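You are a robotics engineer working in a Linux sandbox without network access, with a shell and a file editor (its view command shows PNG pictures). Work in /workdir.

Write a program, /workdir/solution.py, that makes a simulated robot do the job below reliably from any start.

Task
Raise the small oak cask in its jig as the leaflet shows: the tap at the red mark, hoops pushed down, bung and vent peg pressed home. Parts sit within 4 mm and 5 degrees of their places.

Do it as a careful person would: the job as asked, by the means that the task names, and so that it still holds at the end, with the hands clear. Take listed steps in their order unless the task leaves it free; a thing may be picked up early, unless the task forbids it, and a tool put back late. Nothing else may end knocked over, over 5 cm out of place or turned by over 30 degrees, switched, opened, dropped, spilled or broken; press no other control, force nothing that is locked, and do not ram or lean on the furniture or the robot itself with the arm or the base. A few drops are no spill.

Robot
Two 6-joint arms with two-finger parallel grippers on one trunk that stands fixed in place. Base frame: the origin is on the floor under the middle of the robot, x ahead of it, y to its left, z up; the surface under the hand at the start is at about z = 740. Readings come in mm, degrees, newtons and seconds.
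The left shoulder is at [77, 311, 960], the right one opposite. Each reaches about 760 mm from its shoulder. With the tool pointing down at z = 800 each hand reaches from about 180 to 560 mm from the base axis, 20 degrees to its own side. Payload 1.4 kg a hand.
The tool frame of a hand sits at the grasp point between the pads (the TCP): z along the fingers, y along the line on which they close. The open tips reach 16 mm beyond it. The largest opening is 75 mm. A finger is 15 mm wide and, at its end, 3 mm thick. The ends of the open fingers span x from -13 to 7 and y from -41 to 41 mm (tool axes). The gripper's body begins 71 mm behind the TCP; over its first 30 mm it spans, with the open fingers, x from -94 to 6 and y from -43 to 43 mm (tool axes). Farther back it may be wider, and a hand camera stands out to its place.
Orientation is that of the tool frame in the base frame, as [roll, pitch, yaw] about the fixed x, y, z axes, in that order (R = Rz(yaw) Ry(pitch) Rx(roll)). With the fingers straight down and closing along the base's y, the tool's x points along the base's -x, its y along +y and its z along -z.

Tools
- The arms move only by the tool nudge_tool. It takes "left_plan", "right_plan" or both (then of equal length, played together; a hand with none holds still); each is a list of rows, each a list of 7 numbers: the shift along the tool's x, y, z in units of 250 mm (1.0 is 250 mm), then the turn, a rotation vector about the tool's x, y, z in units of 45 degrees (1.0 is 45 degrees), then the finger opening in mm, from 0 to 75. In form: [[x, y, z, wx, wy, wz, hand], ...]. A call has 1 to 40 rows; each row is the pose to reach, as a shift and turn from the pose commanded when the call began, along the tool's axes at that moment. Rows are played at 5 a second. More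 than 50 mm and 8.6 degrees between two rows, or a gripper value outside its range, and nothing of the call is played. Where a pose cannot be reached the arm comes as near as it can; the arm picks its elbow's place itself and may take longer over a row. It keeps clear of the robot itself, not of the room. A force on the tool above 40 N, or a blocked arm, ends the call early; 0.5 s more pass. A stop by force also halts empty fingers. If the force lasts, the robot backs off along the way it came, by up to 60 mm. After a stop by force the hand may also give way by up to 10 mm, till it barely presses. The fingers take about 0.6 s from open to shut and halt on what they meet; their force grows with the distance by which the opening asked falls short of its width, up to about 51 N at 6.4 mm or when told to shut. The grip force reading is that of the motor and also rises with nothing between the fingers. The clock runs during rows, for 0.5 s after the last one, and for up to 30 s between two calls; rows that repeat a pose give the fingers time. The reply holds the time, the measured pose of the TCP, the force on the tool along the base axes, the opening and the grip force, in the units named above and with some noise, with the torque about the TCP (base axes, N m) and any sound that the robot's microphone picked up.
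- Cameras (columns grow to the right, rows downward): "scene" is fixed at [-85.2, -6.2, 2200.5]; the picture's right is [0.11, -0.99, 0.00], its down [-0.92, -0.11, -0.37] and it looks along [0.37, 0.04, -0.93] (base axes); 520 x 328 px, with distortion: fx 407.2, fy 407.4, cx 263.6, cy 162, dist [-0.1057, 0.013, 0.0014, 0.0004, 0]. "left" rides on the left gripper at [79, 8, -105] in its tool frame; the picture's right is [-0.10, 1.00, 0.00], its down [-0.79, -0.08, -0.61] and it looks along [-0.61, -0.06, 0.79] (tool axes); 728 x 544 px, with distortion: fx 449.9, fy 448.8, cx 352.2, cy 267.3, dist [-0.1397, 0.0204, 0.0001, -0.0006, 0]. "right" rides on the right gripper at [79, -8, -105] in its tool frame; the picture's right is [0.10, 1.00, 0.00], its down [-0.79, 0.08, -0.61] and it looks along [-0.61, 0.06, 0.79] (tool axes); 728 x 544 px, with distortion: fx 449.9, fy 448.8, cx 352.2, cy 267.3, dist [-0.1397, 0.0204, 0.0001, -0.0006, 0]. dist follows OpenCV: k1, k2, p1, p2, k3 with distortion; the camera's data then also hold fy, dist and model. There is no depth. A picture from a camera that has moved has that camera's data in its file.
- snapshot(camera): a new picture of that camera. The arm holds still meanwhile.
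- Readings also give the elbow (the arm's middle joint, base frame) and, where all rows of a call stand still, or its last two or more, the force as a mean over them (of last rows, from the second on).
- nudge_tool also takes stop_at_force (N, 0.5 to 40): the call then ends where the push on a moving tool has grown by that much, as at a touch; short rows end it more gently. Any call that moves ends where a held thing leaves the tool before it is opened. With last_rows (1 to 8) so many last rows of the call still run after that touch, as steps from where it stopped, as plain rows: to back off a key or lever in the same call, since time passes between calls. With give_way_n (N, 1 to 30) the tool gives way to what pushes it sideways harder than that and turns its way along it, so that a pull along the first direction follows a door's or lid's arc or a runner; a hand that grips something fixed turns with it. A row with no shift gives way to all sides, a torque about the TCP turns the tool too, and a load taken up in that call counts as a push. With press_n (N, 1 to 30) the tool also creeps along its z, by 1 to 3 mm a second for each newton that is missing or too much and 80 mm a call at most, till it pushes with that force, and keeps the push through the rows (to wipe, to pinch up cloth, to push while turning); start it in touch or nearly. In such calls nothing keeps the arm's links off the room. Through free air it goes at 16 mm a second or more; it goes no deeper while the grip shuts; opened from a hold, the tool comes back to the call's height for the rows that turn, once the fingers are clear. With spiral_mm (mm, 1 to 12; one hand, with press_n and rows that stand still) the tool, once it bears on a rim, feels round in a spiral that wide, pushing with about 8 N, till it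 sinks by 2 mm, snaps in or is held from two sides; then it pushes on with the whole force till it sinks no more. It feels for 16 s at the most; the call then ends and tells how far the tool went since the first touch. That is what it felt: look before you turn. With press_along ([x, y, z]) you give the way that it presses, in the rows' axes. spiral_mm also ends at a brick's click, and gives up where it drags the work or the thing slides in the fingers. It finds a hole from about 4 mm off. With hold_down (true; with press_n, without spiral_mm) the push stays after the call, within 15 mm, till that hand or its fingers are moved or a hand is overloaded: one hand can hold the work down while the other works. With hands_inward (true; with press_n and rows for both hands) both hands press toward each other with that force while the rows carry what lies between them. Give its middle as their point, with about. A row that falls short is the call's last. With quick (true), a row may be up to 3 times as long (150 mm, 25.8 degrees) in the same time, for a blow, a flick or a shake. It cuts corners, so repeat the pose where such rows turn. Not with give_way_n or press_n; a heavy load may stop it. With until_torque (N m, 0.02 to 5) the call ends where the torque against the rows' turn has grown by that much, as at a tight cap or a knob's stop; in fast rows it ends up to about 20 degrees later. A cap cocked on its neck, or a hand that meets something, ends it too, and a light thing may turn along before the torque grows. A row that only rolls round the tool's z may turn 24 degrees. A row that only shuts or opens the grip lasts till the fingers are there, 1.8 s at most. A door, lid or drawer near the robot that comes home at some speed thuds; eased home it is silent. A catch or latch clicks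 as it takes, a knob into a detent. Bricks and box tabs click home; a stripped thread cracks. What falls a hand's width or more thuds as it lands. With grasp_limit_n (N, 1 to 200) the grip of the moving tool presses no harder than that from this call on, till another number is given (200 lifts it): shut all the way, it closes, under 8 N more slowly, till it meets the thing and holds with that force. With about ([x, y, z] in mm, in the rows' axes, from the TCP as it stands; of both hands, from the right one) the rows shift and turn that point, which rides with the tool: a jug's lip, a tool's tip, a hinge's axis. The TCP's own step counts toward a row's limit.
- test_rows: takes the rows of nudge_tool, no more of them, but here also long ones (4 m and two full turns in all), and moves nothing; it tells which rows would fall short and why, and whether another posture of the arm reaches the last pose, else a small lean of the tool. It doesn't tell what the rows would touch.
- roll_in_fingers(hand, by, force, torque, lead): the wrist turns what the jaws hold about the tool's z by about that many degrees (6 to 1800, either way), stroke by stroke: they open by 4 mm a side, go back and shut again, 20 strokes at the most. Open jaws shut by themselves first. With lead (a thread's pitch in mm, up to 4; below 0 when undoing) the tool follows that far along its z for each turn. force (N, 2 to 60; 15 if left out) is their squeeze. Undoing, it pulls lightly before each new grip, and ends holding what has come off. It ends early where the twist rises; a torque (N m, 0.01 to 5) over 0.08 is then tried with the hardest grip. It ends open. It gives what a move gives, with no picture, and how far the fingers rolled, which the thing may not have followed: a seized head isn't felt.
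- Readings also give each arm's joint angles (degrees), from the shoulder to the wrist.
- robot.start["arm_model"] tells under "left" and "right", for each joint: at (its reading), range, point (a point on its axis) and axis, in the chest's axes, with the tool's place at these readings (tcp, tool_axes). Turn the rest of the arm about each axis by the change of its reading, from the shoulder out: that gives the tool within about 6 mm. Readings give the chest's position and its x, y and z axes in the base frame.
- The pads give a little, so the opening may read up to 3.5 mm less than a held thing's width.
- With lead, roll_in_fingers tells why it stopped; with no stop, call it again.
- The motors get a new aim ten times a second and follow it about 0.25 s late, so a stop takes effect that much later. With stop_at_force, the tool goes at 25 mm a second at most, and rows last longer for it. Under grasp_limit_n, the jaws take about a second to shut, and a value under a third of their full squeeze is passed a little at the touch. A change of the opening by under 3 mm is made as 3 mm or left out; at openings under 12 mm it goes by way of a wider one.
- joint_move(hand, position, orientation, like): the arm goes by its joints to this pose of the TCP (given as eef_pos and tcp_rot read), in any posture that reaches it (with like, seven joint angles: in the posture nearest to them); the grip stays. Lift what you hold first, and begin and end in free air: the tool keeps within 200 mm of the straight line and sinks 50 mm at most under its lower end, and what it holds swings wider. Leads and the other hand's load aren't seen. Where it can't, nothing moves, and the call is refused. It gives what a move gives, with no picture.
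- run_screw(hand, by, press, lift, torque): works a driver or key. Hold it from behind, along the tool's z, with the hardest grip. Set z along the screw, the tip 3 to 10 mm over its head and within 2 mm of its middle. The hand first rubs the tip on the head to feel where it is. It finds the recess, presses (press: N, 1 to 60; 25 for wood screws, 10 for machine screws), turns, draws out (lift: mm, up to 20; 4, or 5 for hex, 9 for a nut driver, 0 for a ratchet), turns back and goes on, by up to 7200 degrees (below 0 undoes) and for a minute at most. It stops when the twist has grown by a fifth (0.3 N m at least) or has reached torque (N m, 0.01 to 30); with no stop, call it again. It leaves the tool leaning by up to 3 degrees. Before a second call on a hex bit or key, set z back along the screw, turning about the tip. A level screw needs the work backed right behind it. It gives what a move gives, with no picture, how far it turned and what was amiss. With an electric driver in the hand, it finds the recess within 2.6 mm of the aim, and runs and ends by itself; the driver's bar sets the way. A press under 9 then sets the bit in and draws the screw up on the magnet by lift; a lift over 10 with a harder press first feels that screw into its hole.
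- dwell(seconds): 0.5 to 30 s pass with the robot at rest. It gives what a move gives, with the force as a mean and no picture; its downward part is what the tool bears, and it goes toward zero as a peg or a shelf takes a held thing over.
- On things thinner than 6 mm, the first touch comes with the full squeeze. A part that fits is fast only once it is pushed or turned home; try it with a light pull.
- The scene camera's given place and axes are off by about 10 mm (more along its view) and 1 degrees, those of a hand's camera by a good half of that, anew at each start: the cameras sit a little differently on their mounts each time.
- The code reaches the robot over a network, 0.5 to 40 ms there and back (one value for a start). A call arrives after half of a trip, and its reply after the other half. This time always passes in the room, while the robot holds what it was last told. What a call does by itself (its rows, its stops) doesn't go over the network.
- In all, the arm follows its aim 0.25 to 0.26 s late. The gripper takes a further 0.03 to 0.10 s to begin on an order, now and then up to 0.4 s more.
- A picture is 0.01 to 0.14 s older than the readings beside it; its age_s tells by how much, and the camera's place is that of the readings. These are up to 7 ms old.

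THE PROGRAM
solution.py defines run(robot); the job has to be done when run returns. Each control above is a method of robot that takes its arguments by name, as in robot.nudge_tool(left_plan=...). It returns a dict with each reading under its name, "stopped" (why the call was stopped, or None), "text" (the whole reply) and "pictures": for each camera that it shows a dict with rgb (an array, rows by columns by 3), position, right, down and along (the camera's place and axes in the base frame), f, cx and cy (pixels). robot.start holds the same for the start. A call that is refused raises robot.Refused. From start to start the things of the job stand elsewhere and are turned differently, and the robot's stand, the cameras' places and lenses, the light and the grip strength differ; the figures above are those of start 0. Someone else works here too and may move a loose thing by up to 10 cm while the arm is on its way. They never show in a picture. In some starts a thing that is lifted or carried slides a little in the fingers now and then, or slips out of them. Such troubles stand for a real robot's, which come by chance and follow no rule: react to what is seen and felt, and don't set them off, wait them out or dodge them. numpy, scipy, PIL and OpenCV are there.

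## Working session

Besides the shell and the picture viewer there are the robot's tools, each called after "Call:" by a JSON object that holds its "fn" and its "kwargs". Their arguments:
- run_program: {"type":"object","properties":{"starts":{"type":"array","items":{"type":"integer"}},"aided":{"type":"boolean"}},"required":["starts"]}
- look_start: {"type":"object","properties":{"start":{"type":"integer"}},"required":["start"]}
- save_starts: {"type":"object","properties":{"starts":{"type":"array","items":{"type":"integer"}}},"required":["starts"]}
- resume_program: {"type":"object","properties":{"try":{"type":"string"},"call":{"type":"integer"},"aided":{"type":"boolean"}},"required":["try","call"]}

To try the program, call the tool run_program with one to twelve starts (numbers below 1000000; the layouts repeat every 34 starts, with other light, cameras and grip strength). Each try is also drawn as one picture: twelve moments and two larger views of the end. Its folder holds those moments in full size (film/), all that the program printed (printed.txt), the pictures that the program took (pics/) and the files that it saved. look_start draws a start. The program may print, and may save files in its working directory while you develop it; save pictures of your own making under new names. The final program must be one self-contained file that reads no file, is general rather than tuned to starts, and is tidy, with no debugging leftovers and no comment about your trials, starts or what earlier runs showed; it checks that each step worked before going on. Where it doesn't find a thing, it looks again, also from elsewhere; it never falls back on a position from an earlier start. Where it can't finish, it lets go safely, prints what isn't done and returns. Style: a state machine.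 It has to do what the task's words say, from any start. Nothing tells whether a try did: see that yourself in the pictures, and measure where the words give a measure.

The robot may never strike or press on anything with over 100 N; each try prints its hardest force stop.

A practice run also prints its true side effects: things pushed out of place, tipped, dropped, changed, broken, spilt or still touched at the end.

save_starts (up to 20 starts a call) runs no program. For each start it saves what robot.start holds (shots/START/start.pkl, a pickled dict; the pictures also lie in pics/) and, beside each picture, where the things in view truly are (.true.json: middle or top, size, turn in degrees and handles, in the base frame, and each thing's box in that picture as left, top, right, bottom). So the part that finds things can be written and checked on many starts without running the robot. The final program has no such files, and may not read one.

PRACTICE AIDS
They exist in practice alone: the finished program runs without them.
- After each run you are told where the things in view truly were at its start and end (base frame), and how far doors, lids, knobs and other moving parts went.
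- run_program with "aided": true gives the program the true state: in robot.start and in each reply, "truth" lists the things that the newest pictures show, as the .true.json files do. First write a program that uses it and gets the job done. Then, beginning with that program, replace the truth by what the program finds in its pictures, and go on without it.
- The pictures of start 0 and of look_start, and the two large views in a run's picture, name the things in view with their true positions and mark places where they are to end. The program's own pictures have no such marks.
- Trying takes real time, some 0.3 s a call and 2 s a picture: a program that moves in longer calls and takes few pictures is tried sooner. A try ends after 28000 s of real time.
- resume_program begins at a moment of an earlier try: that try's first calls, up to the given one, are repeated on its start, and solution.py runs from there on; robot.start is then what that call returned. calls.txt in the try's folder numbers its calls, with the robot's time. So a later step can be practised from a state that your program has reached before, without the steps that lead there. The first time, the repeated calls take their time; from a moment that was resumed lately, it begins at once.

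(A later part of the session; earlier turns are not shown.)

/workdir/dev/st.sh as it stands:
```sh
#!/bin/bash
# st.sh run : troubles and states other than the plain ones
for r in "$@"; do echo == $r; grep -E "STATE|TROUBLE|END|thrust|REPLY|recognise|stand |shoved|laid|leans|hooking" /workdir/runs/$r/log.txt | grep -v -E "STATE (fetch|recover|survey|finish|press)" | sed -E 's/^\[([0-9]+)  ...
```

Call:
{"fn": "run_program", "kwargs": {"starts": [72,74,76,86,54,89,61,71,80,85], "aided": true}}

```text
start 72: the program ran to its end; ended at 2040 s after 940 calls; force stops 0; side effects: none; picture: runs/052_start72/film.png
truly, at the start (base frame, mm): tap stave middle [451.0, -51.0, 821.0], turned -94.0 degrees; oak stave middle [460.0, -104.0, 821.0], turned -94.0 degrees; oak stave middle [456.0, -156.0, 821.0], turned -94.0 degrees; oak stave middle [452.0, -208.0, 821.0], turned -94.0 degrees; oak stave middle [448.0, -260.0, 821.0], turned -94.0 degrees; oak stave middle [420.0, 509.0, 821.0], turned -93.0 degrees; oak stave middle [417.0, 457.0, 821.0], turned -93.0 degrees; oak stave middle [415.0, 405.0, 821.0], turned -93.0 degrees; oak stave middle [411.0, 353.0, 821.0], turned -93.0 degrees; oak stave middle [408.0, 301.0, 821.0], turned -93.0 degrees; iron hoop middle [668.0, 310.0, 750.0], turned -121.0 degrees; iron hoop middle [571.0, 543.0, 750.0], turned -109.0 degrees; copper hoop middle [648.0, -214.0, 748.0], turned -89.0 degrees; cask bottom middle [711.0, 91.0, 751.0], turned -86.0 degrees; cask head middle [578.0, -63.0, 750.0], turned -91.0 degrees; rubber bung middle [427.0, -378.0, 761.0], turned -98.0 degrees
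truly, at the end (base frame, mm): tap stave middle [465.0, 141.0, 830.0], turned -91.0 degrees; oak stave middle [602.0, 140.0, 830.0], turned 89.0 degrees; oak stave middle [589.0, 104.0, 830.0], turned 54.0 degrees; oak stave middle [559.0, 81.0, 830.0], turned 18.0 degrees; oak stave middle [491.0, 177.0, 830.0], turned -126.0 degrees; oak stave middle [522.0, 199.0, 830.0], turned -163.0 degrees; oak stave middle [560.0, 198.0, 830.0], turned 161.0 degrees; oak stave middle [590.0, 176.0, 830.0], turned 126.0 degrees; oak stave middle [489.0, 104.0, 830.0], turned -55.0 degrees; oak stave middle [521.0, 81.0, 830.0], turned -18.0 degrees; iron hoop middle [540.0, 140.0, 765.0], turned -130.0 degrees; iron hoop middle [540.0, 140.0, 895.0], turned -147.0 degrees; copper hoop middle [540.0, 140.0, 855.0], turned 91.0 degrees; cask head middle [539.0, 140.0, 903.0], turned -81.0 degrees; rubber bung middle [539.0, 140.0, 914.0], turned -90.0 degrees; vent peg middle [539.0, 140.0, 934.0], turned -39.0 degrees
END left 0 clock 2039.7

start 74: the program ran to its end; ended at 3182 s after 1480 calls; force stops 0; side effects: none; picture: runs/052_start74/film.png
truly, at the start (base frame, mm): tap stave middle [444.0, -46.0, 821.0], turned -112.0 degrees; oak stave middle [438.0, -99.0, 821.0], turned -112.0 degrees; oak stave middle [419.0, -148.0, 821.0], turned -112.0 degrees; oak stave middle [400.0, -196.0, 821.0], turned -112.0 degrees; oak stave middle [380.0, -244.0, 821.0], turned -112.0 degrees; oak stave middle [378.0, 449.0, 821.0], turned -80.0 degrees; oak stave middle [387.0, 398.0, 821.0], turned -80.0 degrees; oak stave middle [397.0, 347.0, 821.0], turned -80.0 degrees; oak stave middle [405.0, 295.0, 821.0], turned -80.0 degrees; oak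 stave middle [414.0, 244.0, 821.0], turned -80.0 degrees; iron hoop middle [671.0, 297.0, 750.0], turned -92.0 degrees; iron hoop middle [647.0, 472.0, 750.0], turned -79.0 degrees; copper hoop middle [761.0, -291.0, 748.0], turned -64.0 degrees; cask bottom middle [687.0, 49.0, 751.0], turned -90.0 degrees; cask head middle [680.0, -96.0, 750.0], turned -80.0 degrees; rubber bung middle [521.0, -414.0, 761.0], turned -112.0 degrees
truly, at the end (base frame, mm): tap stave middle [464.0, 88.0, 830.0], turned -88.0 degrees; oak stave middle [589.0, 54.0, 830.0], turned 54.0 degrees; oak stave middle [601.0, 90.0, 830.0], turned 89.0 degrees; oak stave middle [559.0, 32.0, 830.0], turned 18.0 degrees; oak stave middle [488.0, 125.0, 830.0], turned -123.0 degrees; oak stave middle [590.0, 126.0, 830.0], turned 124.0 degrees; oak stave middle [560.0, 149.0, 830.0], turned 160.0 degrees; oak stave middle [522.0, 150.0, 830.0], turned -164.0 degrees; oak stave middle [521.0, 32.0, 830.0], turned -17.0 degrees; oak stave middle [491.0, 53.0, 830.0], turned -52.0 degrees; iron hoop middle [539.0, 91.0, 895.0], turned -143.0 degrees; copper hoop middle [539.0, 91.0, 855.0], turned -78.0 degrees; cask bottom middle [540.0, 90.0, 780.0], turned -90.0 degrees; cask head middle [538.0, 92.0, 904.0], turned -53.0 degrees; rubber bung middle [539.0, 91.0, 917.0], turned -44.0 degrees; vent peg middle [567.0, -433.0, 766.0], turned -112.0 degrees
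Giving up: the left fingers do not come free. Not in place: bung, peg.
END left 2 clock 3181.7

start 76: the program ran to its end; ended at 1564 s after 457 calls; force stops 0; side effects: none; picture: runs/052_start76/film.png
truly, at the start (base frame, mm): tap stave middle [391.0, -133.0, 821.0], turned -58.0 degrees; oak stave middle [430.0, -170.0, 821.0], turned -58.0 degrees; oak stave middle [458.0, -214.0, 821.0], turned -58.0 degrees; oak stave middle [485.0, -258.0, 821.0], turned -58.0 degrees; oak stave middle [513.0, -302.0, 821.0], turned -58.0 degrees; oak stave middle [479.0, 443.0, 821.0], turned -94.0 degrees; oak stave middle [475.0, 391.0, 821.0], turned -94.0 degrees; oak stave middle [473.0, 340.0, 821.0], turned -94.0 degrees; oak stave middle [468.0, 288.0, 821.0], turned -94.0 degrees; oak stave middle [464.0, 236.0, 821.0], turned -94.0 degrees; iron hoop middle [691.0, 303.0, 750.0], turned -104.0 degrees; iron hoop middle [773.0, 503.0, 750.0], turned -80.0 degrees; copper hoop middle [748.0, -306.0, 748.0], turned -101.0 degrees; cask bottom middle [742.0, 24.0, 751.0], turned -89.0 degrees; cask head middle [724.0, -130.0, 750.0], turned -117.0 degrees; rubber bung middle [459.0, -405.0, 761.0], turned -119.0 degrees
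truly, at the end (base frame, mm): tap stave middle [391.0, -133.0, 821.0], turned -58.0 degrees; oak stave middle [430.0, -170.0, 821.0], turned -58.0 degrees; oak stave middle [458.0, -214.0, 821.0], turned -58.0 degrees; oak stave middle [485.0, -258.0, 821.0], turned -58.0 degrees; oak stave middle [513.0, -302.0, 821.0], turned -58.0 degrees; oak stave middle [479.0, 443.0, 821.0], turned -94.0 degrees; oak stave middle [475.0, 391.0, 821.0], turned -94.0 degrees; oak stave middle [473.0, 340.0, 821.0], turned -94.0 degrees; oak stave middle [468.0, 288.0, 821.0], turned -94.0 degrees; oak stave middle [464.0, 236.0, 821.0], turned -94.0 degrees; iron hoop middle [590.0, 90.0, 765.0], turned -134.0 degrees; iron hoop middle [773.0, 503.0, 750.0], turned -80.0 degrees; copper hoop middle [748.0, -306.0, 748.0], turned -101.0 degrees; cask bottom middle [768.0, -11.0, 751.0], turned -74.0 degrees; cask head middle [724.0, -130.0, 750.0], turned -117.0 degrees; rubber bung middle [459.0, -405.0, 761.0], turned -119.0 degrees
Giving up: the bottom cannot be brought within reach. Not in place: bottom, first rack stave 0, first rack stave 1, first rack stave 2, first rack stave 3, first rack stave 4, second rack stave 0, second rack stave 1, second rack stave 2, second rack stave 3, second rack stave 4, copper hoop, second iron hoop, head, bung, peg.
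END left 16 clock 1563.8

start 86: the program ran to its end; ended at 2122 s after 999 calls; force stops 0; side effects: none; picture: runs/052_start86/film.png
truly, at the start (base frame, mm): tap stave middle [383.0, -69.0, 821.0], turned -85.0 degrees; oak stave middle [401.0, -119.0, 821.0], turned -85.0 degrees; oak stave middle [406.0, -171.0, 821.0], turned -85.0 degrees; oak stave middle [410.0, -223.0, 821.0], turned -85.0 degrees; oak stave middle [415.0, -275.0, 821.0], turned -85.0 degrees; oak stave middle [397.0, 493.0, 821.0], turned -92.0 degrees; oak stave middle [395.0, 441.0, 821.0], turned -92.0 degrees; oak stave middle [394.0, 389.0, 821.0], turned -92.0 degrees; oak stave middle [391.0, 337.0, 821.0], turned -92.0 degrees; oak stave middle [389.0, 285.0, 821.0], turned -92.0 degrees; iron hoop middle [590.0, 255.0, 750.0], turned -113.0 degrees; iron hoop middle [603.0, 499.0, 750.0], turned -109.0 degrees; copper hoop middle [708.0, -285.0, 748.0], turned -76.0 degrees; cask bottom middle [701.0, 63.0, 751.0], turned -91.0 degrees; cask head middle [646.0, -89.0, 750.0], turned -62.0 degrees; rubber bung middle [521.0, -433.0, 761.0], turned -112.0 degrees
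truly, at the end (base frame, mm): tap stave middle [465.0, 91.0, 830.0], turned -91.0 degrees; oak stave middle [521.0, 31.0, 830.0], turned -18.0 degrees; oak stave middle [559.0, 31.0, 830.0], turned 19.0 degrees; oak stave middle [490.0, 126.0, 830.0], turned -127.0 degrees; oak stave middle [601.0, 90.0, 830.0], turned 91.0 degrees; oak stave middle [521.0, 148.0, 830.0], turned -163.0 degrees; oak stave middle [559.0, 148.0, 830.0], turned 162.0 degrees; oak stave middle [589.0, 126.0, 830.0], turned 127.0 degrees; oak stave middle [490.0, 54.0, 830.0], turned -54.0 degrees; oak stave middle [590.0, 54.0, 830.0], turned 54.0 degrees; iron hoop middle [540.0, 90.0, 765.0], turned -138.0 degrees; iron hoop middle [540.0, 89.0, 895.0], turned -149.0 degrees; copper hoop middle [540.0, 89.0, 855.0], turned 53.0 degrees; cask head middle [539.0, 88.0, 903.0], turned -51.0 degrees; rubber bung middle [539.0, 88.0, 915.0], turned -50.0 degrees; vent peg middle [539.0, 88.0, 935.0], turned -60.0 degrees
END left 0 clock 2122.0

start 54: the program ran to its end; ended at 2578 s after 1136 calls; force stops 0; side effects: none; picture: runs/052_start54/film.png
truly, at the start (base frame, mm): tap stave middle [333.0, 3.0, 821.0], turned -60.0 degrees; oak stave middle [371.0, -35.0, 821.0], turned -60.0 degrees; oak stave middle [397.0, -80.0, 821.0], turned -60.0 degrees; oak stave middle [423.0, -125.0, 821.0], turned -60.0 degrees; oak stave middle [449.0, -170.0, 821.0], turned -60.0 degrees; oak stave middle [537.0, 423.0, 821.0], turned -117.0 degrees; oak stave middle [514.0, 377.0, 821.0], turned -117.0 degrees; oak stave middle [492.0, 330.0, 821.0], turned -117.0 degrees; oak stave middle [467.0, 284.0, 821.0], turned -117.0 degrees; oak stave middle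 [444.0, 237.0, 821.0], turned -117.0 degrees; iron hoop middle [686.0, 316.0, 750.0], turned -90.0 degrees; iron hoop middle [697.0, 489.0, 750.0], turned -77.0 degrees; copper hoop middle [694.0, -267.0, 748.0], turned -93.0 degrees; cask bottom middle [691.0, 66.0, 751.0], turned -100.0 degrees; cask head middle [660.0, -104.0, 750.0], turned -78.0 degrees; rubber bung middle [574.0, -392.0, 761.0], turned -84.0 degrees
truly, at the end (base frame, mm): tap stave middle [465.0, 89.0, 830.0], turned -90.0 degrees; oak stave middle [602.0, 89.0, 830.0], turned 90.0 degrees; oak stave middle [524.0, 30.0, 830.0], turned -16.0 degrees; oak stave middle [591.0, 54.0, 830.0], turned 55.0 degrees; oak stave middle [561.0, 31.0, 830.0], turned 20.0 degrees; oak stave middle [560.0, 148.0, 830.0], turned 162.0 degrees; oak stave middle [591.0, 126.0, 830.0], turned 125.0 degrees; oak stave middle [523.0, 149.0, 830.0], turned -163.0 degrees; oak stave middle [490.0, 125.0, 830.0], turned -125.0 degrees; oak stave middle [492.0, 51.0, 830.0], turned -51.0 degrees; iron hoop middle [540.0, 90.0, 765.0], turned -117.0 degrees; iron hoop middle [541.0, 89.0, 895.0], turned -99.0 degrees; copper hoop middle [541.0, 89.0, 855.0], turned -53.0 degrees; cask head middle [541.0, 88.0, 903.0], turned -64.0 degrees; rubber bung middle [541.0, 89.0, 915.0], turned -50.0 degrees; vent peg middle [623.0, -387.0, 766.0], turned -84.0 degrees
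Giving up: the left arm was stopped in row 1 (left hand): the held thing left the tool; the commanded pose is now the measured one. Not in place: bung, peg.
END left 2 clock 2577.8

start 89: the program ran to its end; ended at 3031 s after 1446 calls; force stops 0; side effects: cask peg on the floor; picture: runs/052_start89/film.png
truly, at the start (base frame, mm): tap stave middle [438.0, -30.0, 821.0], turned -101.0 degrees; oak stave middle [442.0, -84.0, 821.0], turned -101.0 degrees; oak stave middle [432.0, -135.0, 821.0], turned -101.0 degrees; oak stave middle [422.0, -186.0, 821.0], turned -101.0 degrees; oak stave middle [412.0, -237.0, 821.0], turned -101.0 degrees; oak stave middle [471.0, 480.0, 821.0], turned -105.0 degrees; oak stave middle [457.0, 429.0, 821.0], turned -105.0 degrees; oak stave middle [445.0, 379.0, 821.0], turned -105.0 degrees; oak stave middle [430.0, 329.0, 821.0], turned -105.0 degrees; oak stave middle [417.0, 279.0, 821.0], turned -105.0 degrees; iron hoop middle [641.0, 329.0, 750.0], turned -54.0 degrees; iron hoop middle [659.0, 551.0, 750.0], turned -95.0 degrees; copper hoop middle [655.0, -221.0, 748.0], turned -88.0 degrees; cask bottom middle [704.0, 79.0, 751.0], turned -100.0 degrees; cask head middle [617.0, -67.0, 750.0], turned -84.0 degrees; rubber bung middle [428.0, -350.0, 761.0], turned -70.0 degrees
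truly, at the end (base frame, mm): tap stave middle [464.0, 141.0, 830.0], turned -91.0 degrees; oak stave middle [590.0, 104.0, 830.0], turned 55.0 degrees; oak stave middle [519.0, 82.0, 830.0], turned -18.0 degrees; oak stave middle [558.0, 82.0, 830.0], turned 19.0 degrees; oak stave middle [521.0, 199.0, 830.0], turned -163.0 degrees; oak stave middle [490.0, 177.0, 830.0], turned -128.0 degrees; oak stave middle [489.0, 105.0, 830.0], turned -55.0 degrees; iron hoop middle [540.0, 140.0, 765.0], turned -102.0 degrees; iron hoop middle [539.0, 140.0, 895.0], turned -140.0 degrees; copper hoop middle [539.0, 140.0, 855.0], turned -46.0 degrees; cask head middle [538.0, 139.0, 904.0], turned -58.0 degrees; rubber bung middle [538.0, 139.0, 915.0], turned -68.0 degrees; stave holder middle [449.0, 378.0, 753.0], turned -105.0 degrees; bung holder middle [454.0, -342.0, 750.0], turned 19.0 degrees; stave holder middle [435.0, -135.0, 753.0], turned -101.0 degrees; name shield middle [450.0, -720.0, 770.0], turned -95.0 degrees
Giving up: the fingertips cannot get at the peg. Not in place: peg.
END left 1 clock 3030.8

start 61: the program ran to its end; ended at 2580 s after 1249 calls; force stops 0; side effects: none; picture: runs/052_start61/film.png
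truly, at the start (base frame, mm): tap stave middle [410.0, -93.0, 821.0], turned -84.0 degrees; oak stave middle [429.0, -143.0, 821.0], turned -84.0 degrees; oak stave middle [434.0, -195.0, 821.0], turned -84.0 degrees; oak stave middle [439.0, -246.0, 821.0], turned -84.0 degrees; oak stave middle [444.0, -298.0, 821.0], turned -84.0 degrees; oak stave middle [511.0, 407.0, 821.0], turned -116.0 degrees; oak stave middle [488.0, 360.0, 821.0], turned -116.0 degrees; oak stave middle [467.0, 313.0, 821.0], turned -116.0 degrees; oak stave middle [443.0, 266.0, 821.0], turned -116.0 degrees; oak stave middle [421.0, 219.0, 821.0], turned -116.0 degrees; iron hoop middle [657.0, 291.0, 750.0], turned -80.0 degrees; iron hoop middle [665.0, 479.0, 750.0], turned -74.0 degrees; copper hoop middle [747.0, -260.0, 748.0], turned -82.0 degrees; cask bottom middle [694.0, 46.0, 751.0], turned -95.0 degrees; cask head middle [681.0, -96.0, 750.0], turned -85.0 degrees; rubber bung middle [532.0, -338.0, 761.0], turned -103.0 degrees
truly, at the end (base frame, mm): tap stave middle [464.0, 89.0, 830.0], turned -89.0 degrees; oak stave middle [601.0, 90.0, 830.0], turned 90.0 degrees; oak stave middle [490.0, 53.0, 830.0], turned -53.0 degrees; oak stave middle [558.0, 32.0, 830.0], turned 18.0 degrees; oak stave middle [589.0, 54.0, 830.0], turned 54.0 degrees; oak stave middle [521.0, 149.0, 830.0], turned -163.0 degrees; oak stave middle [589.0, 126.0, 830.0], turned 125.0 degrees; oak stave middle [490.0, 125.0, 830.0], turned -125.0 degrees; oak stave middle [559.0, 149.0, 830.0], turned 162.0 degrees; oak stave middle [521.0, 31.0, 830.0], turned -17.0 degrees; iron hoop middle [539.0, 90.0, 765.0], turned -107.0 degrees; iron hoop middle [539.0, 90.0, 895.0], turned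 -114.0 degrees; copper hoop middle [539.0, 90.0, 855.0], turned -81.0 degrees; cask bottom middle [540.0, 90.0, 780.0], turned -90.0 degrees; cask head middle [434.0, 452.0, 750.0], turned -19.0 degrees; rubber bung middle [434.0, 452.0, 762.0], turned 4.0 degrees
Giving up: the fingertips cannot get at the peg. Not in place: peg.
END left 1 clock 2580.1

start 71: the program ran to its end; ended at 1452 s after 696 calls; force stops 0; side effects: none; picture: runs/052_start71/film.png
truly, at the start (base frame, mm): tap stave middle [322.0, -134.0, 821.0], turned -63.0 degrees; oak stave middle [358.0, -174.0, 821.0], turned -63.0 degrees; oak stave middle [382.0, -220.0, 821.0], turned -63.0 degrees; oak stave middle [406.0, -266.0, 821.0], turned -63.0 degrees; oak stave middle [430.0, -312.0, 821.0], turned -63.0 degrees; oak stave middle [410.0, 515.0, 821.0], turned -103.0 degrees; oak stave middle [398.0, 464.0, 821.0], turned -103.0 degrees; oak stave middle [387.0, 413.0, 821.0], turned -103.0 degrees; oak stave middle [374.0, 363.0, 821.0], turned -103.0 degrees; oak stave middle [362.0, 312.0, 821.0], turned -103.0 degrees; iron hoop middle [628.0, 291.0, 750.0], turned -64.0 degrees; iron hoop middle [638.0, 482.0, 750.0], turned -68.0 degrees; copper hoop middle [638.0, -269.0, 748.0], turned -95.0 degrees; cask bottom middle [654.0, 70.0, 751.0], turned -86.0 degrees; cask head middle [626.0, -105.0, 750.0], turned -102.0 degrees; rubber bung middle [601.0, -411.0, 761.0], turned -118.0 degrees
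truly, at the end (base frame, mm): tap stave middle [415.0, 90.0, 830.0], turned -91.0 degrees; oak stave middle [440.0, 126.0, 830.0], turned -126.0 degrees; oak stave middle [540.0, 54.0, 830.0], turned 55.0 degrees; oak stave middle [470.0, 32.0, 830.0], turned -18.0 degrees; oak stave middle [509.0, 31.0, 830.0], turned 18.0 degrees; oak stave middle [508.0, 148.0, 830.0], turned 162.0 degrees; oak stave middle [539.0, 127.0, 830.0], turned 126.0 degrees; oak stave middle [471.0, 148.0, 830.0], turned -162.0 degrees; oak stave middle [551.0, 91.0, 830.0], turned 91.0 degrees; oak stave middle [440.0, 54.0, 830.0], turned -55.0 degrees; iron hoop middle [489.0, 90.0, 765.0], turned -109.0 degrees; iron hoop middle [489.0, 90.0, 895.0], turned -110.0 degrees; copper hoop middle [489.0, 90.0, 855.0], turned -58.0 degrees; cask head middle [489.0, 89.0, 903.0], turned -81.0 degrees; rubber bung middle [489.0, 89.0, 914.0], turned -50.0 degrees; vent peg middle [489.0, 89.0, 934.0], turned -72.0 degrees
END left 0 clock 1451.8

start 80: the program ran to its end; ended at 1808 s after 927 calls; force stops 0; side effects: none; picture: runs/052_start80/film.png
truly, at the start (base frame, mm): tap stave middle [386.0, -106.0, 821.0], turned -84.0 degrees; oak stave middle [405.0, -156.0, 821.0], turned -84.0 degrees; oak stave middle [410.0, -208.0, 821.0], turned -84.0 degrees; oak stave middle [415.0, -260.0, 821.0], turned -84.0 degrees; oak stave middle [420.0, -312.0, 821.0], turned -84.0 degrees; oak stave middle [418.0, 515.0, 821.0], turned -107.0 degrees; oak stave middle [403.0, 465.0, 821.0], turned -107.0 degrees; oak stave middle [389.0, 415.0, 821.0], turned -107.0 degrees; oak stave middle [373.0, 365.0, 821.0], turned -107.0 degrees; oak stave middle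 [358.0, 315.0, 821.0], turned -107.0 degrees; iron hoop middle [623.0, 254.0, 750.0], turned -79.0 degrees; iron hoop middle [566.0, 528.0, 750.0], turned -80.0 degrees; copper hoop middle [658.0, -305.0, 748.0], turned -73.0 degrees; cask bottom middle [634.0, 43.0, 751.0], turned -88.0 degrees; cask head middle [571.0, -90.0, 750.0], turned -90.0 degrees; rubber bung middle [349.0, -419.0, 761.0], turned -73.0 degrees
truly, at the end (base frame, mm): tap stave middle [415.0, 90.0, 830.0], turned -90.0 degrees; oak stave middle [470.0, 32.0, 830.0], turned -18.0 degrees; oak stave middle [440.0, 126.0, 830.0], turned -126.0 degrees; oak stave middle [509.0, 32.0, 830.0], turned 18.0 degrees; oak stave middle [540.0, 54.0, 830.0], turned 55.0 degrees; oak stave middle [509.0, 149.0, 830.0], turned 162.0 degrees; oak stave middle [540.0, 127.0, 830.0], turned 125.0 degrees; oak stave middle [471.0, 149.0, 830.0], turned -163.0 degrees; oak stave middle [551.0, 91.0, 830.0], turned 90.0 degrees; oak stave middle [440.0, 54.0, 830.0], turned -54.0 degrees; iron hoop middle [490.0, 90.0, 765.0], turned -116.0 degrees; iron hoop middle [490.0, 90.0, 895.0], turned -128.0 degrees; copper hoop middle [490.0, 90.0, 855.0], turned -25.0 degrees; cask head middle [490.0, 90.0, 903.0], turned -90.0 degrees; rubber bung middle [490.0, 90.0, 915.0], turned -60.0 degrees; vent peg middle [490.0, 91.0, 935.0], turned -59.0 degrees
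END left 0 clock 1807.9

start 85: the program ran to its end; ended at 3096 s after 1452 calls; force stops 0; side effects: none; picture: runs/052_start85/film.png
truly, at the start (base frame, mm): tap stave middle [389.0, 41.0, 821.0], turned -90.0 degrees; oak stave middle [403.0, -11.0, 821.0], turned -90.0 degrees; oak stave middle [403.0, -63.0, 821.0], turned -90.0 degrees; oak stave middle [403.0, -115.0, 821.0], turned -90.0 degrees; oak stave middle [403.0, -167.0, 821.0], turned -90.0 degrees; oak stave middle [448.0, 514.0, 821.0], turned -114.0 degrees; oak stave middle [427.0, 466.0, 821.0], turned -114.0 degrees; oak stave middle [407.0, 418.0, 821.0], turned -114.0 degrees; oak stave middle [384.0, 371.0, 821.0], turned -114.0 degrees; oak stave middle [363.0, 324.0, 821.0], turned -114.0 degrees; iron hoop middle [630.0, 367.0, 750.0], turned -96.0 degrees; iron hoop middle [686.0, 549.0, 750.0], turned -91.0 degrees; copper hoop middle [734.0, -255.0, 748.0], turned -65.0 degrees; cask bottom middle [695.0, 138.0, 751.0], turned -98.0 degrees; cask head middle [572.0, -70.0, 750.0], turned -117.0 degrees; rubber bung middle [471.0, -304.0, 761.0], turned -79.0 degrees
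truly, at the end (base frame, mm): tap stave middle [464.0, 142.0, 830.0], turned -92.0 degrees; oak stave middle [489.0, 104.0, 830.0], turned -54.0 degrees; oak stave middle [589.0, 104.0, 830.0], turned 55.0 degrees; oak stave middle [520.0, 82.0, 830.0], turned -18.0 degrees; oak stave middle [559.0, 82.0, 830.0], turned 20.0 degrees; oak stave middle [522.0, 199.0, 830.0], turned -165.0 degrees; oak stave middle [589.0, 176.0, 830.0], turned 126.0 degrees; oak stave middle [559.0, 199.0, 830.0], turned 161.0 degrees; oak stave middle [601.0, 140.0, 830.0], turned 89.0 degrees; oak stave middle [490.0, 178.0, 830.0], turned -127.0 degrees; iron hoop middle [540.0, 140.0, 765.0], turned -133.0 degrees; iron hoop middle [539.0, 140.0, 895.0], turned -131.0 degrees; copper hoop middle [539.0, 140.0, 855.0], turned 125.0 degrees; cask head middle [538.0, 140.0, 903.0], turned -93.0 degrees; rubber bung middle [538.0, 140.0, 915.0], turned -68.0 degrees; vent peg middle [449.0, -109.0, 747.0], turned 174.0 degrees
Giving up: the peg cannot be found. Not in place: peg.
END left 1 clock 3096.4
```

```bash
cd /workdir/dev; sort -k2 -n /tmp/mem.txt | head -1; for r in 74 54 89; do ./st.sh 052_start$r | grep -v -E "recognise True|STATE (search|inspect|arrange)|leans" | cut -c1-140; done
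```

```text
19:53:53 904 1.53 380 383 389 382 543 385 386 383 386 381
== 052_start74
91 shoved plan [0. 90. 0.] left lean 54.00 x [0.5 0.7 -0.4] ('cask bottom', ([-10., -3., 0.]), -90.0, 0)
100 shoved to [697.4 141.7 750.7] ('cask bottom', ([7., -14., 0.]), -100.0, 0)
152 TROUBLE fetch 1 Trouble('the fingers have missed the bottom')
260 TROUBLE fetch 1 Trouble('the st is not where it was')
274 stand first rack [423. -145.4] -109.63
373 TROUBLE place 2 Trouble('the st has not gone into the groove')
464 TROUBLE place 3 Trouble('the st has not gone into the groove')
472 laid down [330. 210. 762.1] ('oak stave', ([-3., 10., -14.]), -118.0, 91)
485 stand first rack [426.3 -149.6] -108.18
508 laid down [330. 210. 748.7] ('oak stave', ([-5., -3., -1.]), -178.0, 91)
602 STATE hand_over
958 shoved plan [-90. 0. 0.] right lean 36.00 x [0.1 -1. -0.2] ('copper hoop', ([-10., 0., 0.]), -64.0, 0)
967 shoved to [681. -291.1 747.9] ('copper hoop', ([-10., 1., 0.]), -64.0, 0)
1008 hooking slot 1.2 [-10. -11. 0.] [1. 0. 0.]
1116 TROUBLE place 1 Trouble('the head is not seen on its seat')
1211 thrust -15.00 (([-0.9, -2.2, 163.2]), ([-0. , 0.4]), 40.0) False [-2.6 -1.9 -0.7]
1212 thrust -24.00 (([-0.7, -1.1, 162.2]), ([-0.2, 0.3]), 40.0) False [1. 0.8 2.3]
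1213 REPLY nudge_tool stopped in row 10 (right hand): the arm was blocked; the commanded pose is now the measured one []
1213 thrust -31.00 (([2.4, 1.4, 160.2]), ([-1.4, -0.5]), 40.1) False [-3.2 -3.8 4.1]
1214 REPLY nudge_tool stopped in row 13 (right hand): the arm was blocked; the commanded pose is now the measured one ['heard: snap']
1214 thrust -37.00 (([1. , 1.1, 157.3]), ([-1.1, -0.3]), 40.0) True [-4.1 -3. 4.4]
1219 TROUBLE press 1 Trouble('the right fingers do not come free')
1233 stand tray [553.3 -429.1] -20.91
1251 thrust -15.00 (([1.4, 2.3, 161.9]), ([-0.4, -0.6]), 41.3) False [-2.4 -0.3 0.]
1252 thrust -24.00 (([1.4, 2.3, 161.4]), ([-0.4, -0.5]), 41.4) False [-1.2 0.6 -0.8]
1253 thrust -31.00 (([1.1, 1.3, 161.7]), ([-0.2, -0.5]), 41.4) False [-0.9 -0.9 1.9]
1254 REPLY nudge_tool stopped in row 9 (left hand): the arm was blocked; the commanded pose is now the measured one []
1254 thrust -37.00 (([6.7, -1.8, 162.6]), ([-1.7, -0.3]), 41.4) False [0.1 -0.3 1.]
1254 TROUBLE press 2 Trouble('the bung has left its hole under the push')
1280 TROUBLE press 3 Trouble('the bung has left its hole under the push')
1287 laid down [330. 60. 754.] ('rubber bung', ([-2., -5., 8.]), -62.0, 1)
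1300 stand tray [553.3 -429.1] -20.91
1343 thrust -15.00 (([-2.5, 2.2, 160.7]), ([0.9, -0.9]), 49.8) False [-0.9 -0.8 -1.]
1345 thrust -15.00 (([-0. , 0.3, 160.]), ([-0. , -0.2]), 49.8) False [0.4 -0.5 0.4]
1346 thrust -24.00 (([-0.1, 0.4, 159.5]), ([0.2, -0.3]), 49.8) False [0.2 -0.5 -0.2]
1347 thrust -31.00 (([0.3, -1.3, 159.2]), ([0.1, -0.1]), 49.7) False [2.3 -0.2 1.4]
1348 REPLY nudge_tool stopped in row 9 (left hand): the arm was blocked; the commanded pose is now the measured one []
1348 thrust -37.00 (([3.8, -2.4, 158.6]), ([-0.9, 0.1]), 49.7) False [-0.8 0.4 3.6]
1353 TROUBLE press 4 Trouble('the left fingers do not come free')
1367 stand tray [553.5 -431.4] -23.66
1386 thrust -15.00 (([-0.1, 2.1, 163.8]), ([-0.2, -1.]), 50.2) False [0.9 -1.1 1.8]
1387 thrust -24.00 (([0.1, 1.9, 163.5]), ([-0.1, -0.8]), 50.1) False [-0.3 -0.4 2.]
1388 thrust -31.00 (([0.3, 1.8, 163.3]), ([-0.2, -0.7]), 50.1) False [0.6 0.3 2.6]
1389 REPLY nudge_tool stopped in row 9 (left hand): the arm was blocked; the commanded pose is now the measured one []
1389 thrust -37.00 (([2.8, 1.7, 162.8]), ([-0.9, -0.7]), 50.2) False [-1.2 0.1 3.7]
1394 TROUBLE press 5 Trouble('the left fingers do not come free')
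1408 stand tray [555.2 -435.5] -23.37
1428 thrust -15.00 (([0.8, 2.3, 165.1]), ([-0.3, -0.7]), 50.1) False [-1.7 1. 2.2]
1429 thrust -24.00 (([0.9, 2.6, 164.9]), ([-0.3, -0.7]), 50.2) False [-2.8 0.3 2.3]
1430 REPLY nudge_tool stopped in row 10 (left hand): the arm was blocked; the commanded pose is now the measured one []
1430 thrust -31.00 (([1.1, 2.6, 164.5]), ([-0.4, -0.8]), 50.1) False [-1.7 0.5 4.6]
1431 REPLY nudge_tool stopped in row 10 (left hand): the arm was blocked; the commanded pose is now the measured one []
1431 thrust -37.00 (([2.7, 2.1, 164.7]), ([-0.8, -0.6]), 50.0) False [-1.6 0.8 2.4]
1436 TROUBLE press 6 Trouble('the left fingers do not come free')
1450 stand tray [556.6 -436.1] -23.95
1470 thrust -15.00 (([1. , 2.4, 164.2]), ([-0.3, -0.8]), 51.1) False [-1.1 1.4 1.4]
1471 thrust -24.00 (([1. , 2.2, 164.2]), ([-0.2, -0.6]), 51.0) False [0.1 -1.6 4.7]
1472 REPLY nudge_tool stopped in row 11 (left hand): the arm was blocked; the commanded pose is now the measured one []
1472 thrust -31.00 (([1.3, 2. , 163.3]), ([-0.2, -0.8]), 51.0) False [-0.5 0.2 4.7]
1473 REPLY nudge_tool stopped in row 9 (left hand): the arm was blocked; the commanded pose is now the measured one []
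1473 thrust -37.00 (([1.8, 2. , 163.2]), ([-0.6, -0.7]), 51.0) False [-1.2 -0.7 4.2]
1478 TROUBLE press 7 Trouble('the left fingers do not come free')
1478 STATE give_up
1480 END ['bung', 'peg']
== 052_start54
92 shoved plan [0. 90. 0.] left lean 45.00 x [0.5 0.9 -0.2] ('cask bottom', ([-1., -1., 0.]), -100.0, 0)
100 shoved to [692.2 157. 750.7] ('cask bottom', ([15., -3., 0.]), -111.0, 0)
121 shoved plan [-45. 77.9 0.] left lean 48.00 x [-0.2 -1. -0.2] ('cask bottom', ([1., -3., -1.]), -111.0, 0)
129 shoved to [661. 234.7 752.] ('cask bottom', ([5., -6., -1.]), -113.0, 0)
174 REPLY nudge_tool stopped in row 7 (left hand): the held thing left the tool; the commanded pose is now the measured one []
174 TROUBLE fetch 1 Trouble('the bottom has slipped out of the fingers')
227 TROUBLE fetch 1 Trouble('the st is not where it was')
240 stand first rack [392.4 -78.8] -59.52
717 hooking slot 0.2 [-8. -3. 0.] [4. -1. 0.]
730 TROUBLE place 1 Trouble('the copper hoop has not gone over the staves')
750 hooking slot 8.8 [-10. 12. 0.] [3. -1. 0.]
880 thrust -15.00 (([-1.1, -0.2, 166.9]), ([0.3, 0.4]), 40.2) False [-2.3 -0.6 -1.2]
882 thrust -15.00 (([-0.6, 0.3, 166.4]), ([-0.2, -0.1]), 40.2) False [-0.8 0.1 0.8]
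883 thrust -24.00 (([-0.5, 0.3, 165.3]), ([-0.2, 0.]), 40.2) False [-0.7 -0.9 1.9]
884 REPLY nudge_tool stopped in row 10 (right hand): the arm was blocked; the commanded pose is now the measured one []
884 thrust -31.00 (([0.9, 4.6, 162.]), ([-0.9, -0.8]), 40.7) False [-4.3 -3.7 5.]
885 REPLY nudge_tool stopped in row 13 (right hand): the arm was blocked; the commanded pose is now the measured one ['heard: snap']
885 thrust -37.00 (([0.5, 5.6, 158.2]), ([-1., -1.]), 41.0) True [-2. -2.8 4.1]
890 TROUBLE press 1 Trouble('the right fingers do not come free')
904 stand tray [600.1 -393.2] 5.89
921 thrust -15.00 (([-0.6, -1.4, 162.8]), ([0.7, 1.5]), 39.3) False [1.3 0.4 3.7]
922 thrust -24.00 (([-0.4, -1.2, 162.3]), ([0.7, 1.1]), 39.4) False [-0.4 0.5 2.5]
923 thrust -31.00 (([-0.6, -0.1, 161.]), ([0.5, 0.9]), 39.3) False [-0.9 1.4 0.5]
924 REPLY nudge_tool stopped in row 9 (left hand): the arm was blocked (hand on something outside); the commanded pose is now the measured o
924 thrust -37.00 (([3.4, -2.6, 160.8]), ([-0.2, 1.6]), 39.4) False [-2.8 1.4 6.3]
929 TROUBLE press 2 Trouble('the left fingers do not come free')
943 stand tray [599.6 -392.8] 6.14
961 thrust -15.00 (([-1.2, -1.4, 164.1]), ([0.5, 1.3]), 39.5) False [-0.7 1.9 0.7]
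962 thrust -24.00 (([-0.9, -1.4, 163.7]), ([0.5, 0.9]), 39.4) False [0.1 1. 4.5]
963 thrust -31.00 (([-1. , -0.4, 162.4]), ([0.6, 0.7]), 39.5) False [-0.3 0.8 2.8]
964 REPLY nudge_tool stopped in row 9 (left hand): the arm was blocked; the commanded pose is now the measured one []
964 thrust -37.00 (([2.8, -1.8, 161.1]), ([-0.1, 1.1]), 39.8) False [-0.5 0.9 2.2]
969 TROUBLE press 3 Trouble('the left fingers do not come free')
983 stand tray [598.5 -391.3] 6.38
1003 thrust -15.00 (([1.1, -2.2, 165.2]), ([0.2, 1.7]), 39.1) False [0.1 0.6 2.4]
1004 thrust -24.00 (([1.2, -2. , 164.7]), ([-0. , 1.5]), 39.1) False [-0.2 1. 3.9]
1005 thrust -31.00 (([1.2, -1. , 163.5]), ([-0.1, 0.7]), 39.2) False [-1.8 0.7 1.3]
1006 REPLY nudge_tool stopped in row 9 (left hand): the arm was blocked; the commanded pose is now the measured one []
1006 thrust -37.00 (([5.4, -2.2, 161.9]), ([-0.9, 1.1]), 39.5) False [-1.1 1.6 3.2]
1011 TROUBLE press 4 Trouble('the left fingers do not come free')
1025 stand tray [593.6 -384.3] 5.72
1045 thrust -15.00 (([-0.6, -1.5, 161.1]), ([0.6, 1.3]), 39.7) False [1.6 -0.9 1.9]
1046 thrust -24.00 (([-0.6, -1.3, 160.6]), ([0.6, 1.]), 39.7) False [0.1 0.1 1.7]
1047 thrust -31.00 (([-0.8, -1.1, 160.2]), ([0.6, 0.7]), 39.7) False [1.9 -0.3 3.5]
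1048 REPLY nudge_tool stopped in row 9 (left hand): the arm was blocked (hand on something outside); the commanded pose is now the measured 
1048 thrust -37.00 (([2.1, -3.6, 159.8]), ([-0.2, 1.4]), 39.8) False [-2.3 -0.3 3.6]
1050 REPLY nudge_tool None ["left hand out of reach, approached as far as the arm can: row 1 (row 1: the arm can't take that pose from this 
1053 REPLY nudge_tool stopped in row 7 (left hand): the held thing left the tool; the commanded pose is now the measured one []
1053 TROUBLE press 5 Trouble('the left arm was stopped in row 7 (left hand): the held thing left the tool; the commanded pose is now the mea
1067 stand tray [597.1 -386.9] 6.75
1085 thrust -15.00 (([-0.6, -1.9, 162.9]), ([0.3, 0.9]), 39.6) False [1.5 0.8 1.9]
1086 thrust -24.00 (([-0.1, -1. , 162.5]), ([0.5, 0.4]), 39.8) False [-0.3 -0.6 3.7]
1087 thrust -31.00 (([-0. , -0.8, 161.5]), ([0.4, 0.4]), 39.8) False [0.1 0. 3.3]
1088 REPLY nudge_tool stopped in row 9 (left hand): the arm was blocked; the commanded pose is now the measured one []
1088 thrust -37.00 (([2.1, -1.5, 160.]), ([0.1, 0.6]), 39.9) False [-1.8 1.5 5.5]
1093 TROUBLE press 6 Trouble('the left fingers do not come free')
1107 stand tray [597.1 -389.8] 6.07
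1127 thrust -15.00 (([-0.6, -1.9, 160.8]), ([0.9, 1.1]), 40.5) False [-0.5 1. 2.]
1128 thrust -24.00 (([-0.2, -1.1, 160.3]), ([0.7, 0.8]), 40.6) False [-1.5 1.2 0.9]
1129 thrust -31.00 (([-0.5, -1.5, 160.1]), ([0.5, 0.6]), 40.6) False [2.1 0.1 4.4]
1130 REPLY nudge_tool stopped in row 9 (left hand): the arm was blocked (hand on something outside); the commanded pose is now the measured 
1130 thrust -37.00 (([1.6, -3. , 159.2]), ([0.3, 0.9]), 40.6) False [-1.8 2.3 5.5]
1134 REPLY nudge_tool stopped in row 1 (left hand): the held thing left the tool; the commanded pose is now the measured one []
1134 TROUBLE press 7 Trouble('the left arm was stopped in row 1 (left hand): the held thing left the tool; the commanded pose is now the mea
1134 STATE give_up
1136 END ['bung', 'peg']
== 052_start89
90 shoved plan [-15.6 88.6 0.] left lean 48.00 x [0.5 0.9 -0.2] ('cask bottom', ([8., -4., 0.]), -100.0, 0)
99 shoved to [679.9 171.2 750.5] ('cask bottom', ([23., -9., 0.]), -108.0, 0)
148 REPLY nudge_tool stopped in row 7 (left hand): the held thing left the tool; the commanded pose is now the measured one []
148 TROUBLE place 1 Trouble('the bottom has slipped out of the fingers')
686 hooking slot 8.8 [-12. 15. 0.] [4. -1. 0.]
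830 thrust -15.00 (([0.9, -0.8, 164.3]), ([0. , -0.1]), 20.2) False [-3. -2.4 -0.4]
831 REPLY nudge_tool None ['heard: snap']
831 thrust -24.00 (([-2.5, -1.8, 162.4]), ([0.7, 0.6]), 20.4) True [-1.2 -1.6 -1.7]
847 REPLY nudge_tool stopped in row 29 (right hand): the held thing left the tool; the commanded pose is now the measured one ['heard: thud,
847 TROUBLE place 1 Trouble('the peg has slipped out of the fingers')
849 REPLY nudge_tool None ['heard: thud']
850 REPLY nudge_tool None ['heard: thud']
862 stand tray [441.9 -342.2] 18.90
862 recognise False 3 18 [464.7 -334.5 765.4] tilt 0.30 z [0. -0. 1.] x [0.9 0.3 -0.] None
884 stand tray [442.8 -342.] 18.87
884 recognise False 9 18 [465.6 -334.3 765.4] tilt 0.30 z [0. -0. 1.] x [0.9 0.3 -0.] None
942 stand tray [441.9 -344.1] 19.22
948 recognise False 29 6 [564.5 92.3 1012.7] tilt 10.73 z [-0.2 0.1 1.] x [0.8 0.6 0.1] None
948 TROUBLE search 2 Trouble('the peg cannot be found')
961 stand tray [442.8 -343.2] 19.09
961 recognise False 3 18 [463.5 -334. 765.4] tilt 0.30 z [0. -0. 1.] x [0.9 0.3 -0.] None
983 stand tray [443.2 -342.8] 19.10
983 recognise False 9 18 [463.9 -333.6 765.4] tilt 0.30 z [0. -0. 1.] x [0.9 0.3 -0.] None
1041 stand tray [442.4 -343.5] 19.29
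1047 recognise False 29 6 [563.4 91. 1012.9] tilt 8.45 z [-0.1 0. 1.] x [0.8 0.6 0.1] None
1047 TROUBLE search 3 Trouble('the peg cannot be found')
1060 stand tray [442.7 -343.2] 19.19
1060 recognise False 3 18 [462.9 -334.6 765.4] tilt 0.30 z [0. -0. 1.] x [0.9 0.3 -0.] None
1082 stand tray [442.9 -343.1] 19.19
1082 recognise False 9 18 [463. -334.5 765.4] tilt 0.30 z [0. -0. 1.] x [0.9 0.3 -0.] None
1140 stand tray [440.5 -344.6] 19.19
1146 recognise False 29 6 [569.7 90.4 1011.8] tilt 2.59 z [-0. -0. 1.] x [0.8 0.6 0.] None
1146 TROUBLE search 4 Trouble('the peg cannot be found')
1159 stand tray [442.2 -343.7] 18.93
1159 recognise False 3 18 [464.3 -334. 765.4] tilt 0.30 z [0. -0. 1.] x [0.9 0.3 -0.] None
1181 stand tray [442.9 -343.4] 18.95
1181 recognise False 9 18 [465. -333.6 765.5] tilt 0.30 z [0. -0. 1.] x [0.9 0.3 -0.] None
1239 stand tray [442.2 -343.8] 19.23
1245 recognise False 29 6 [565.8 88.8 1013.] tilt 5.80 z [-0.1 -0.1 1.] x [0.8 0.6 0.1] None
1245 TROUBLE search 5 Trouble('the peg cannot be found')
1258 stand tray [442.4 -343.4] 19.02
1258 recognise False 3 18 [462.8 -334.5 765.4] tilt 0.30 z [0. -0. 1.] x [0.9 0.3 -0.] None
1280 stand tray [442.4 -343.2] 19.01
1280 recognise False 9 18 [462.9 -334.3 765.5] tilt 0.30 z [0. -0. 1.] x [0.9 0.3 -0.] None
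1338 stand tray [441.2 -344.4] 19.18
1344 recognise False 29 6 [563.2 90.3 1013.4] tilt 8.87 z [-0.1 0.1 1.] x [0.8 0.6 0.1] None
1344 TROUBLE search 6 Trouble('the peg cannot be found')
1357 stand tray [442.6 -343.6] 18.97
1357 recognise False 3 18 [464. -334.1 765.4] tilt 0.30 z [0. -0. 1.] x [0.9 0.3 -0.] None
1379 stand tray [443.1 -343.2] 18.98
1379 recognise False 9 18 [464.5 -333.7 765.5] tilt 0.30 z [0. -0. 1.] x [0.9 0.3 -0.] None
1437 stand tray [442.5 -344.] 19.20
1444 TROUBLE arrange 7 Trouble('the fingertips cannot get at the peg')
1444 STATE give_up
1446 END ['peg']
```

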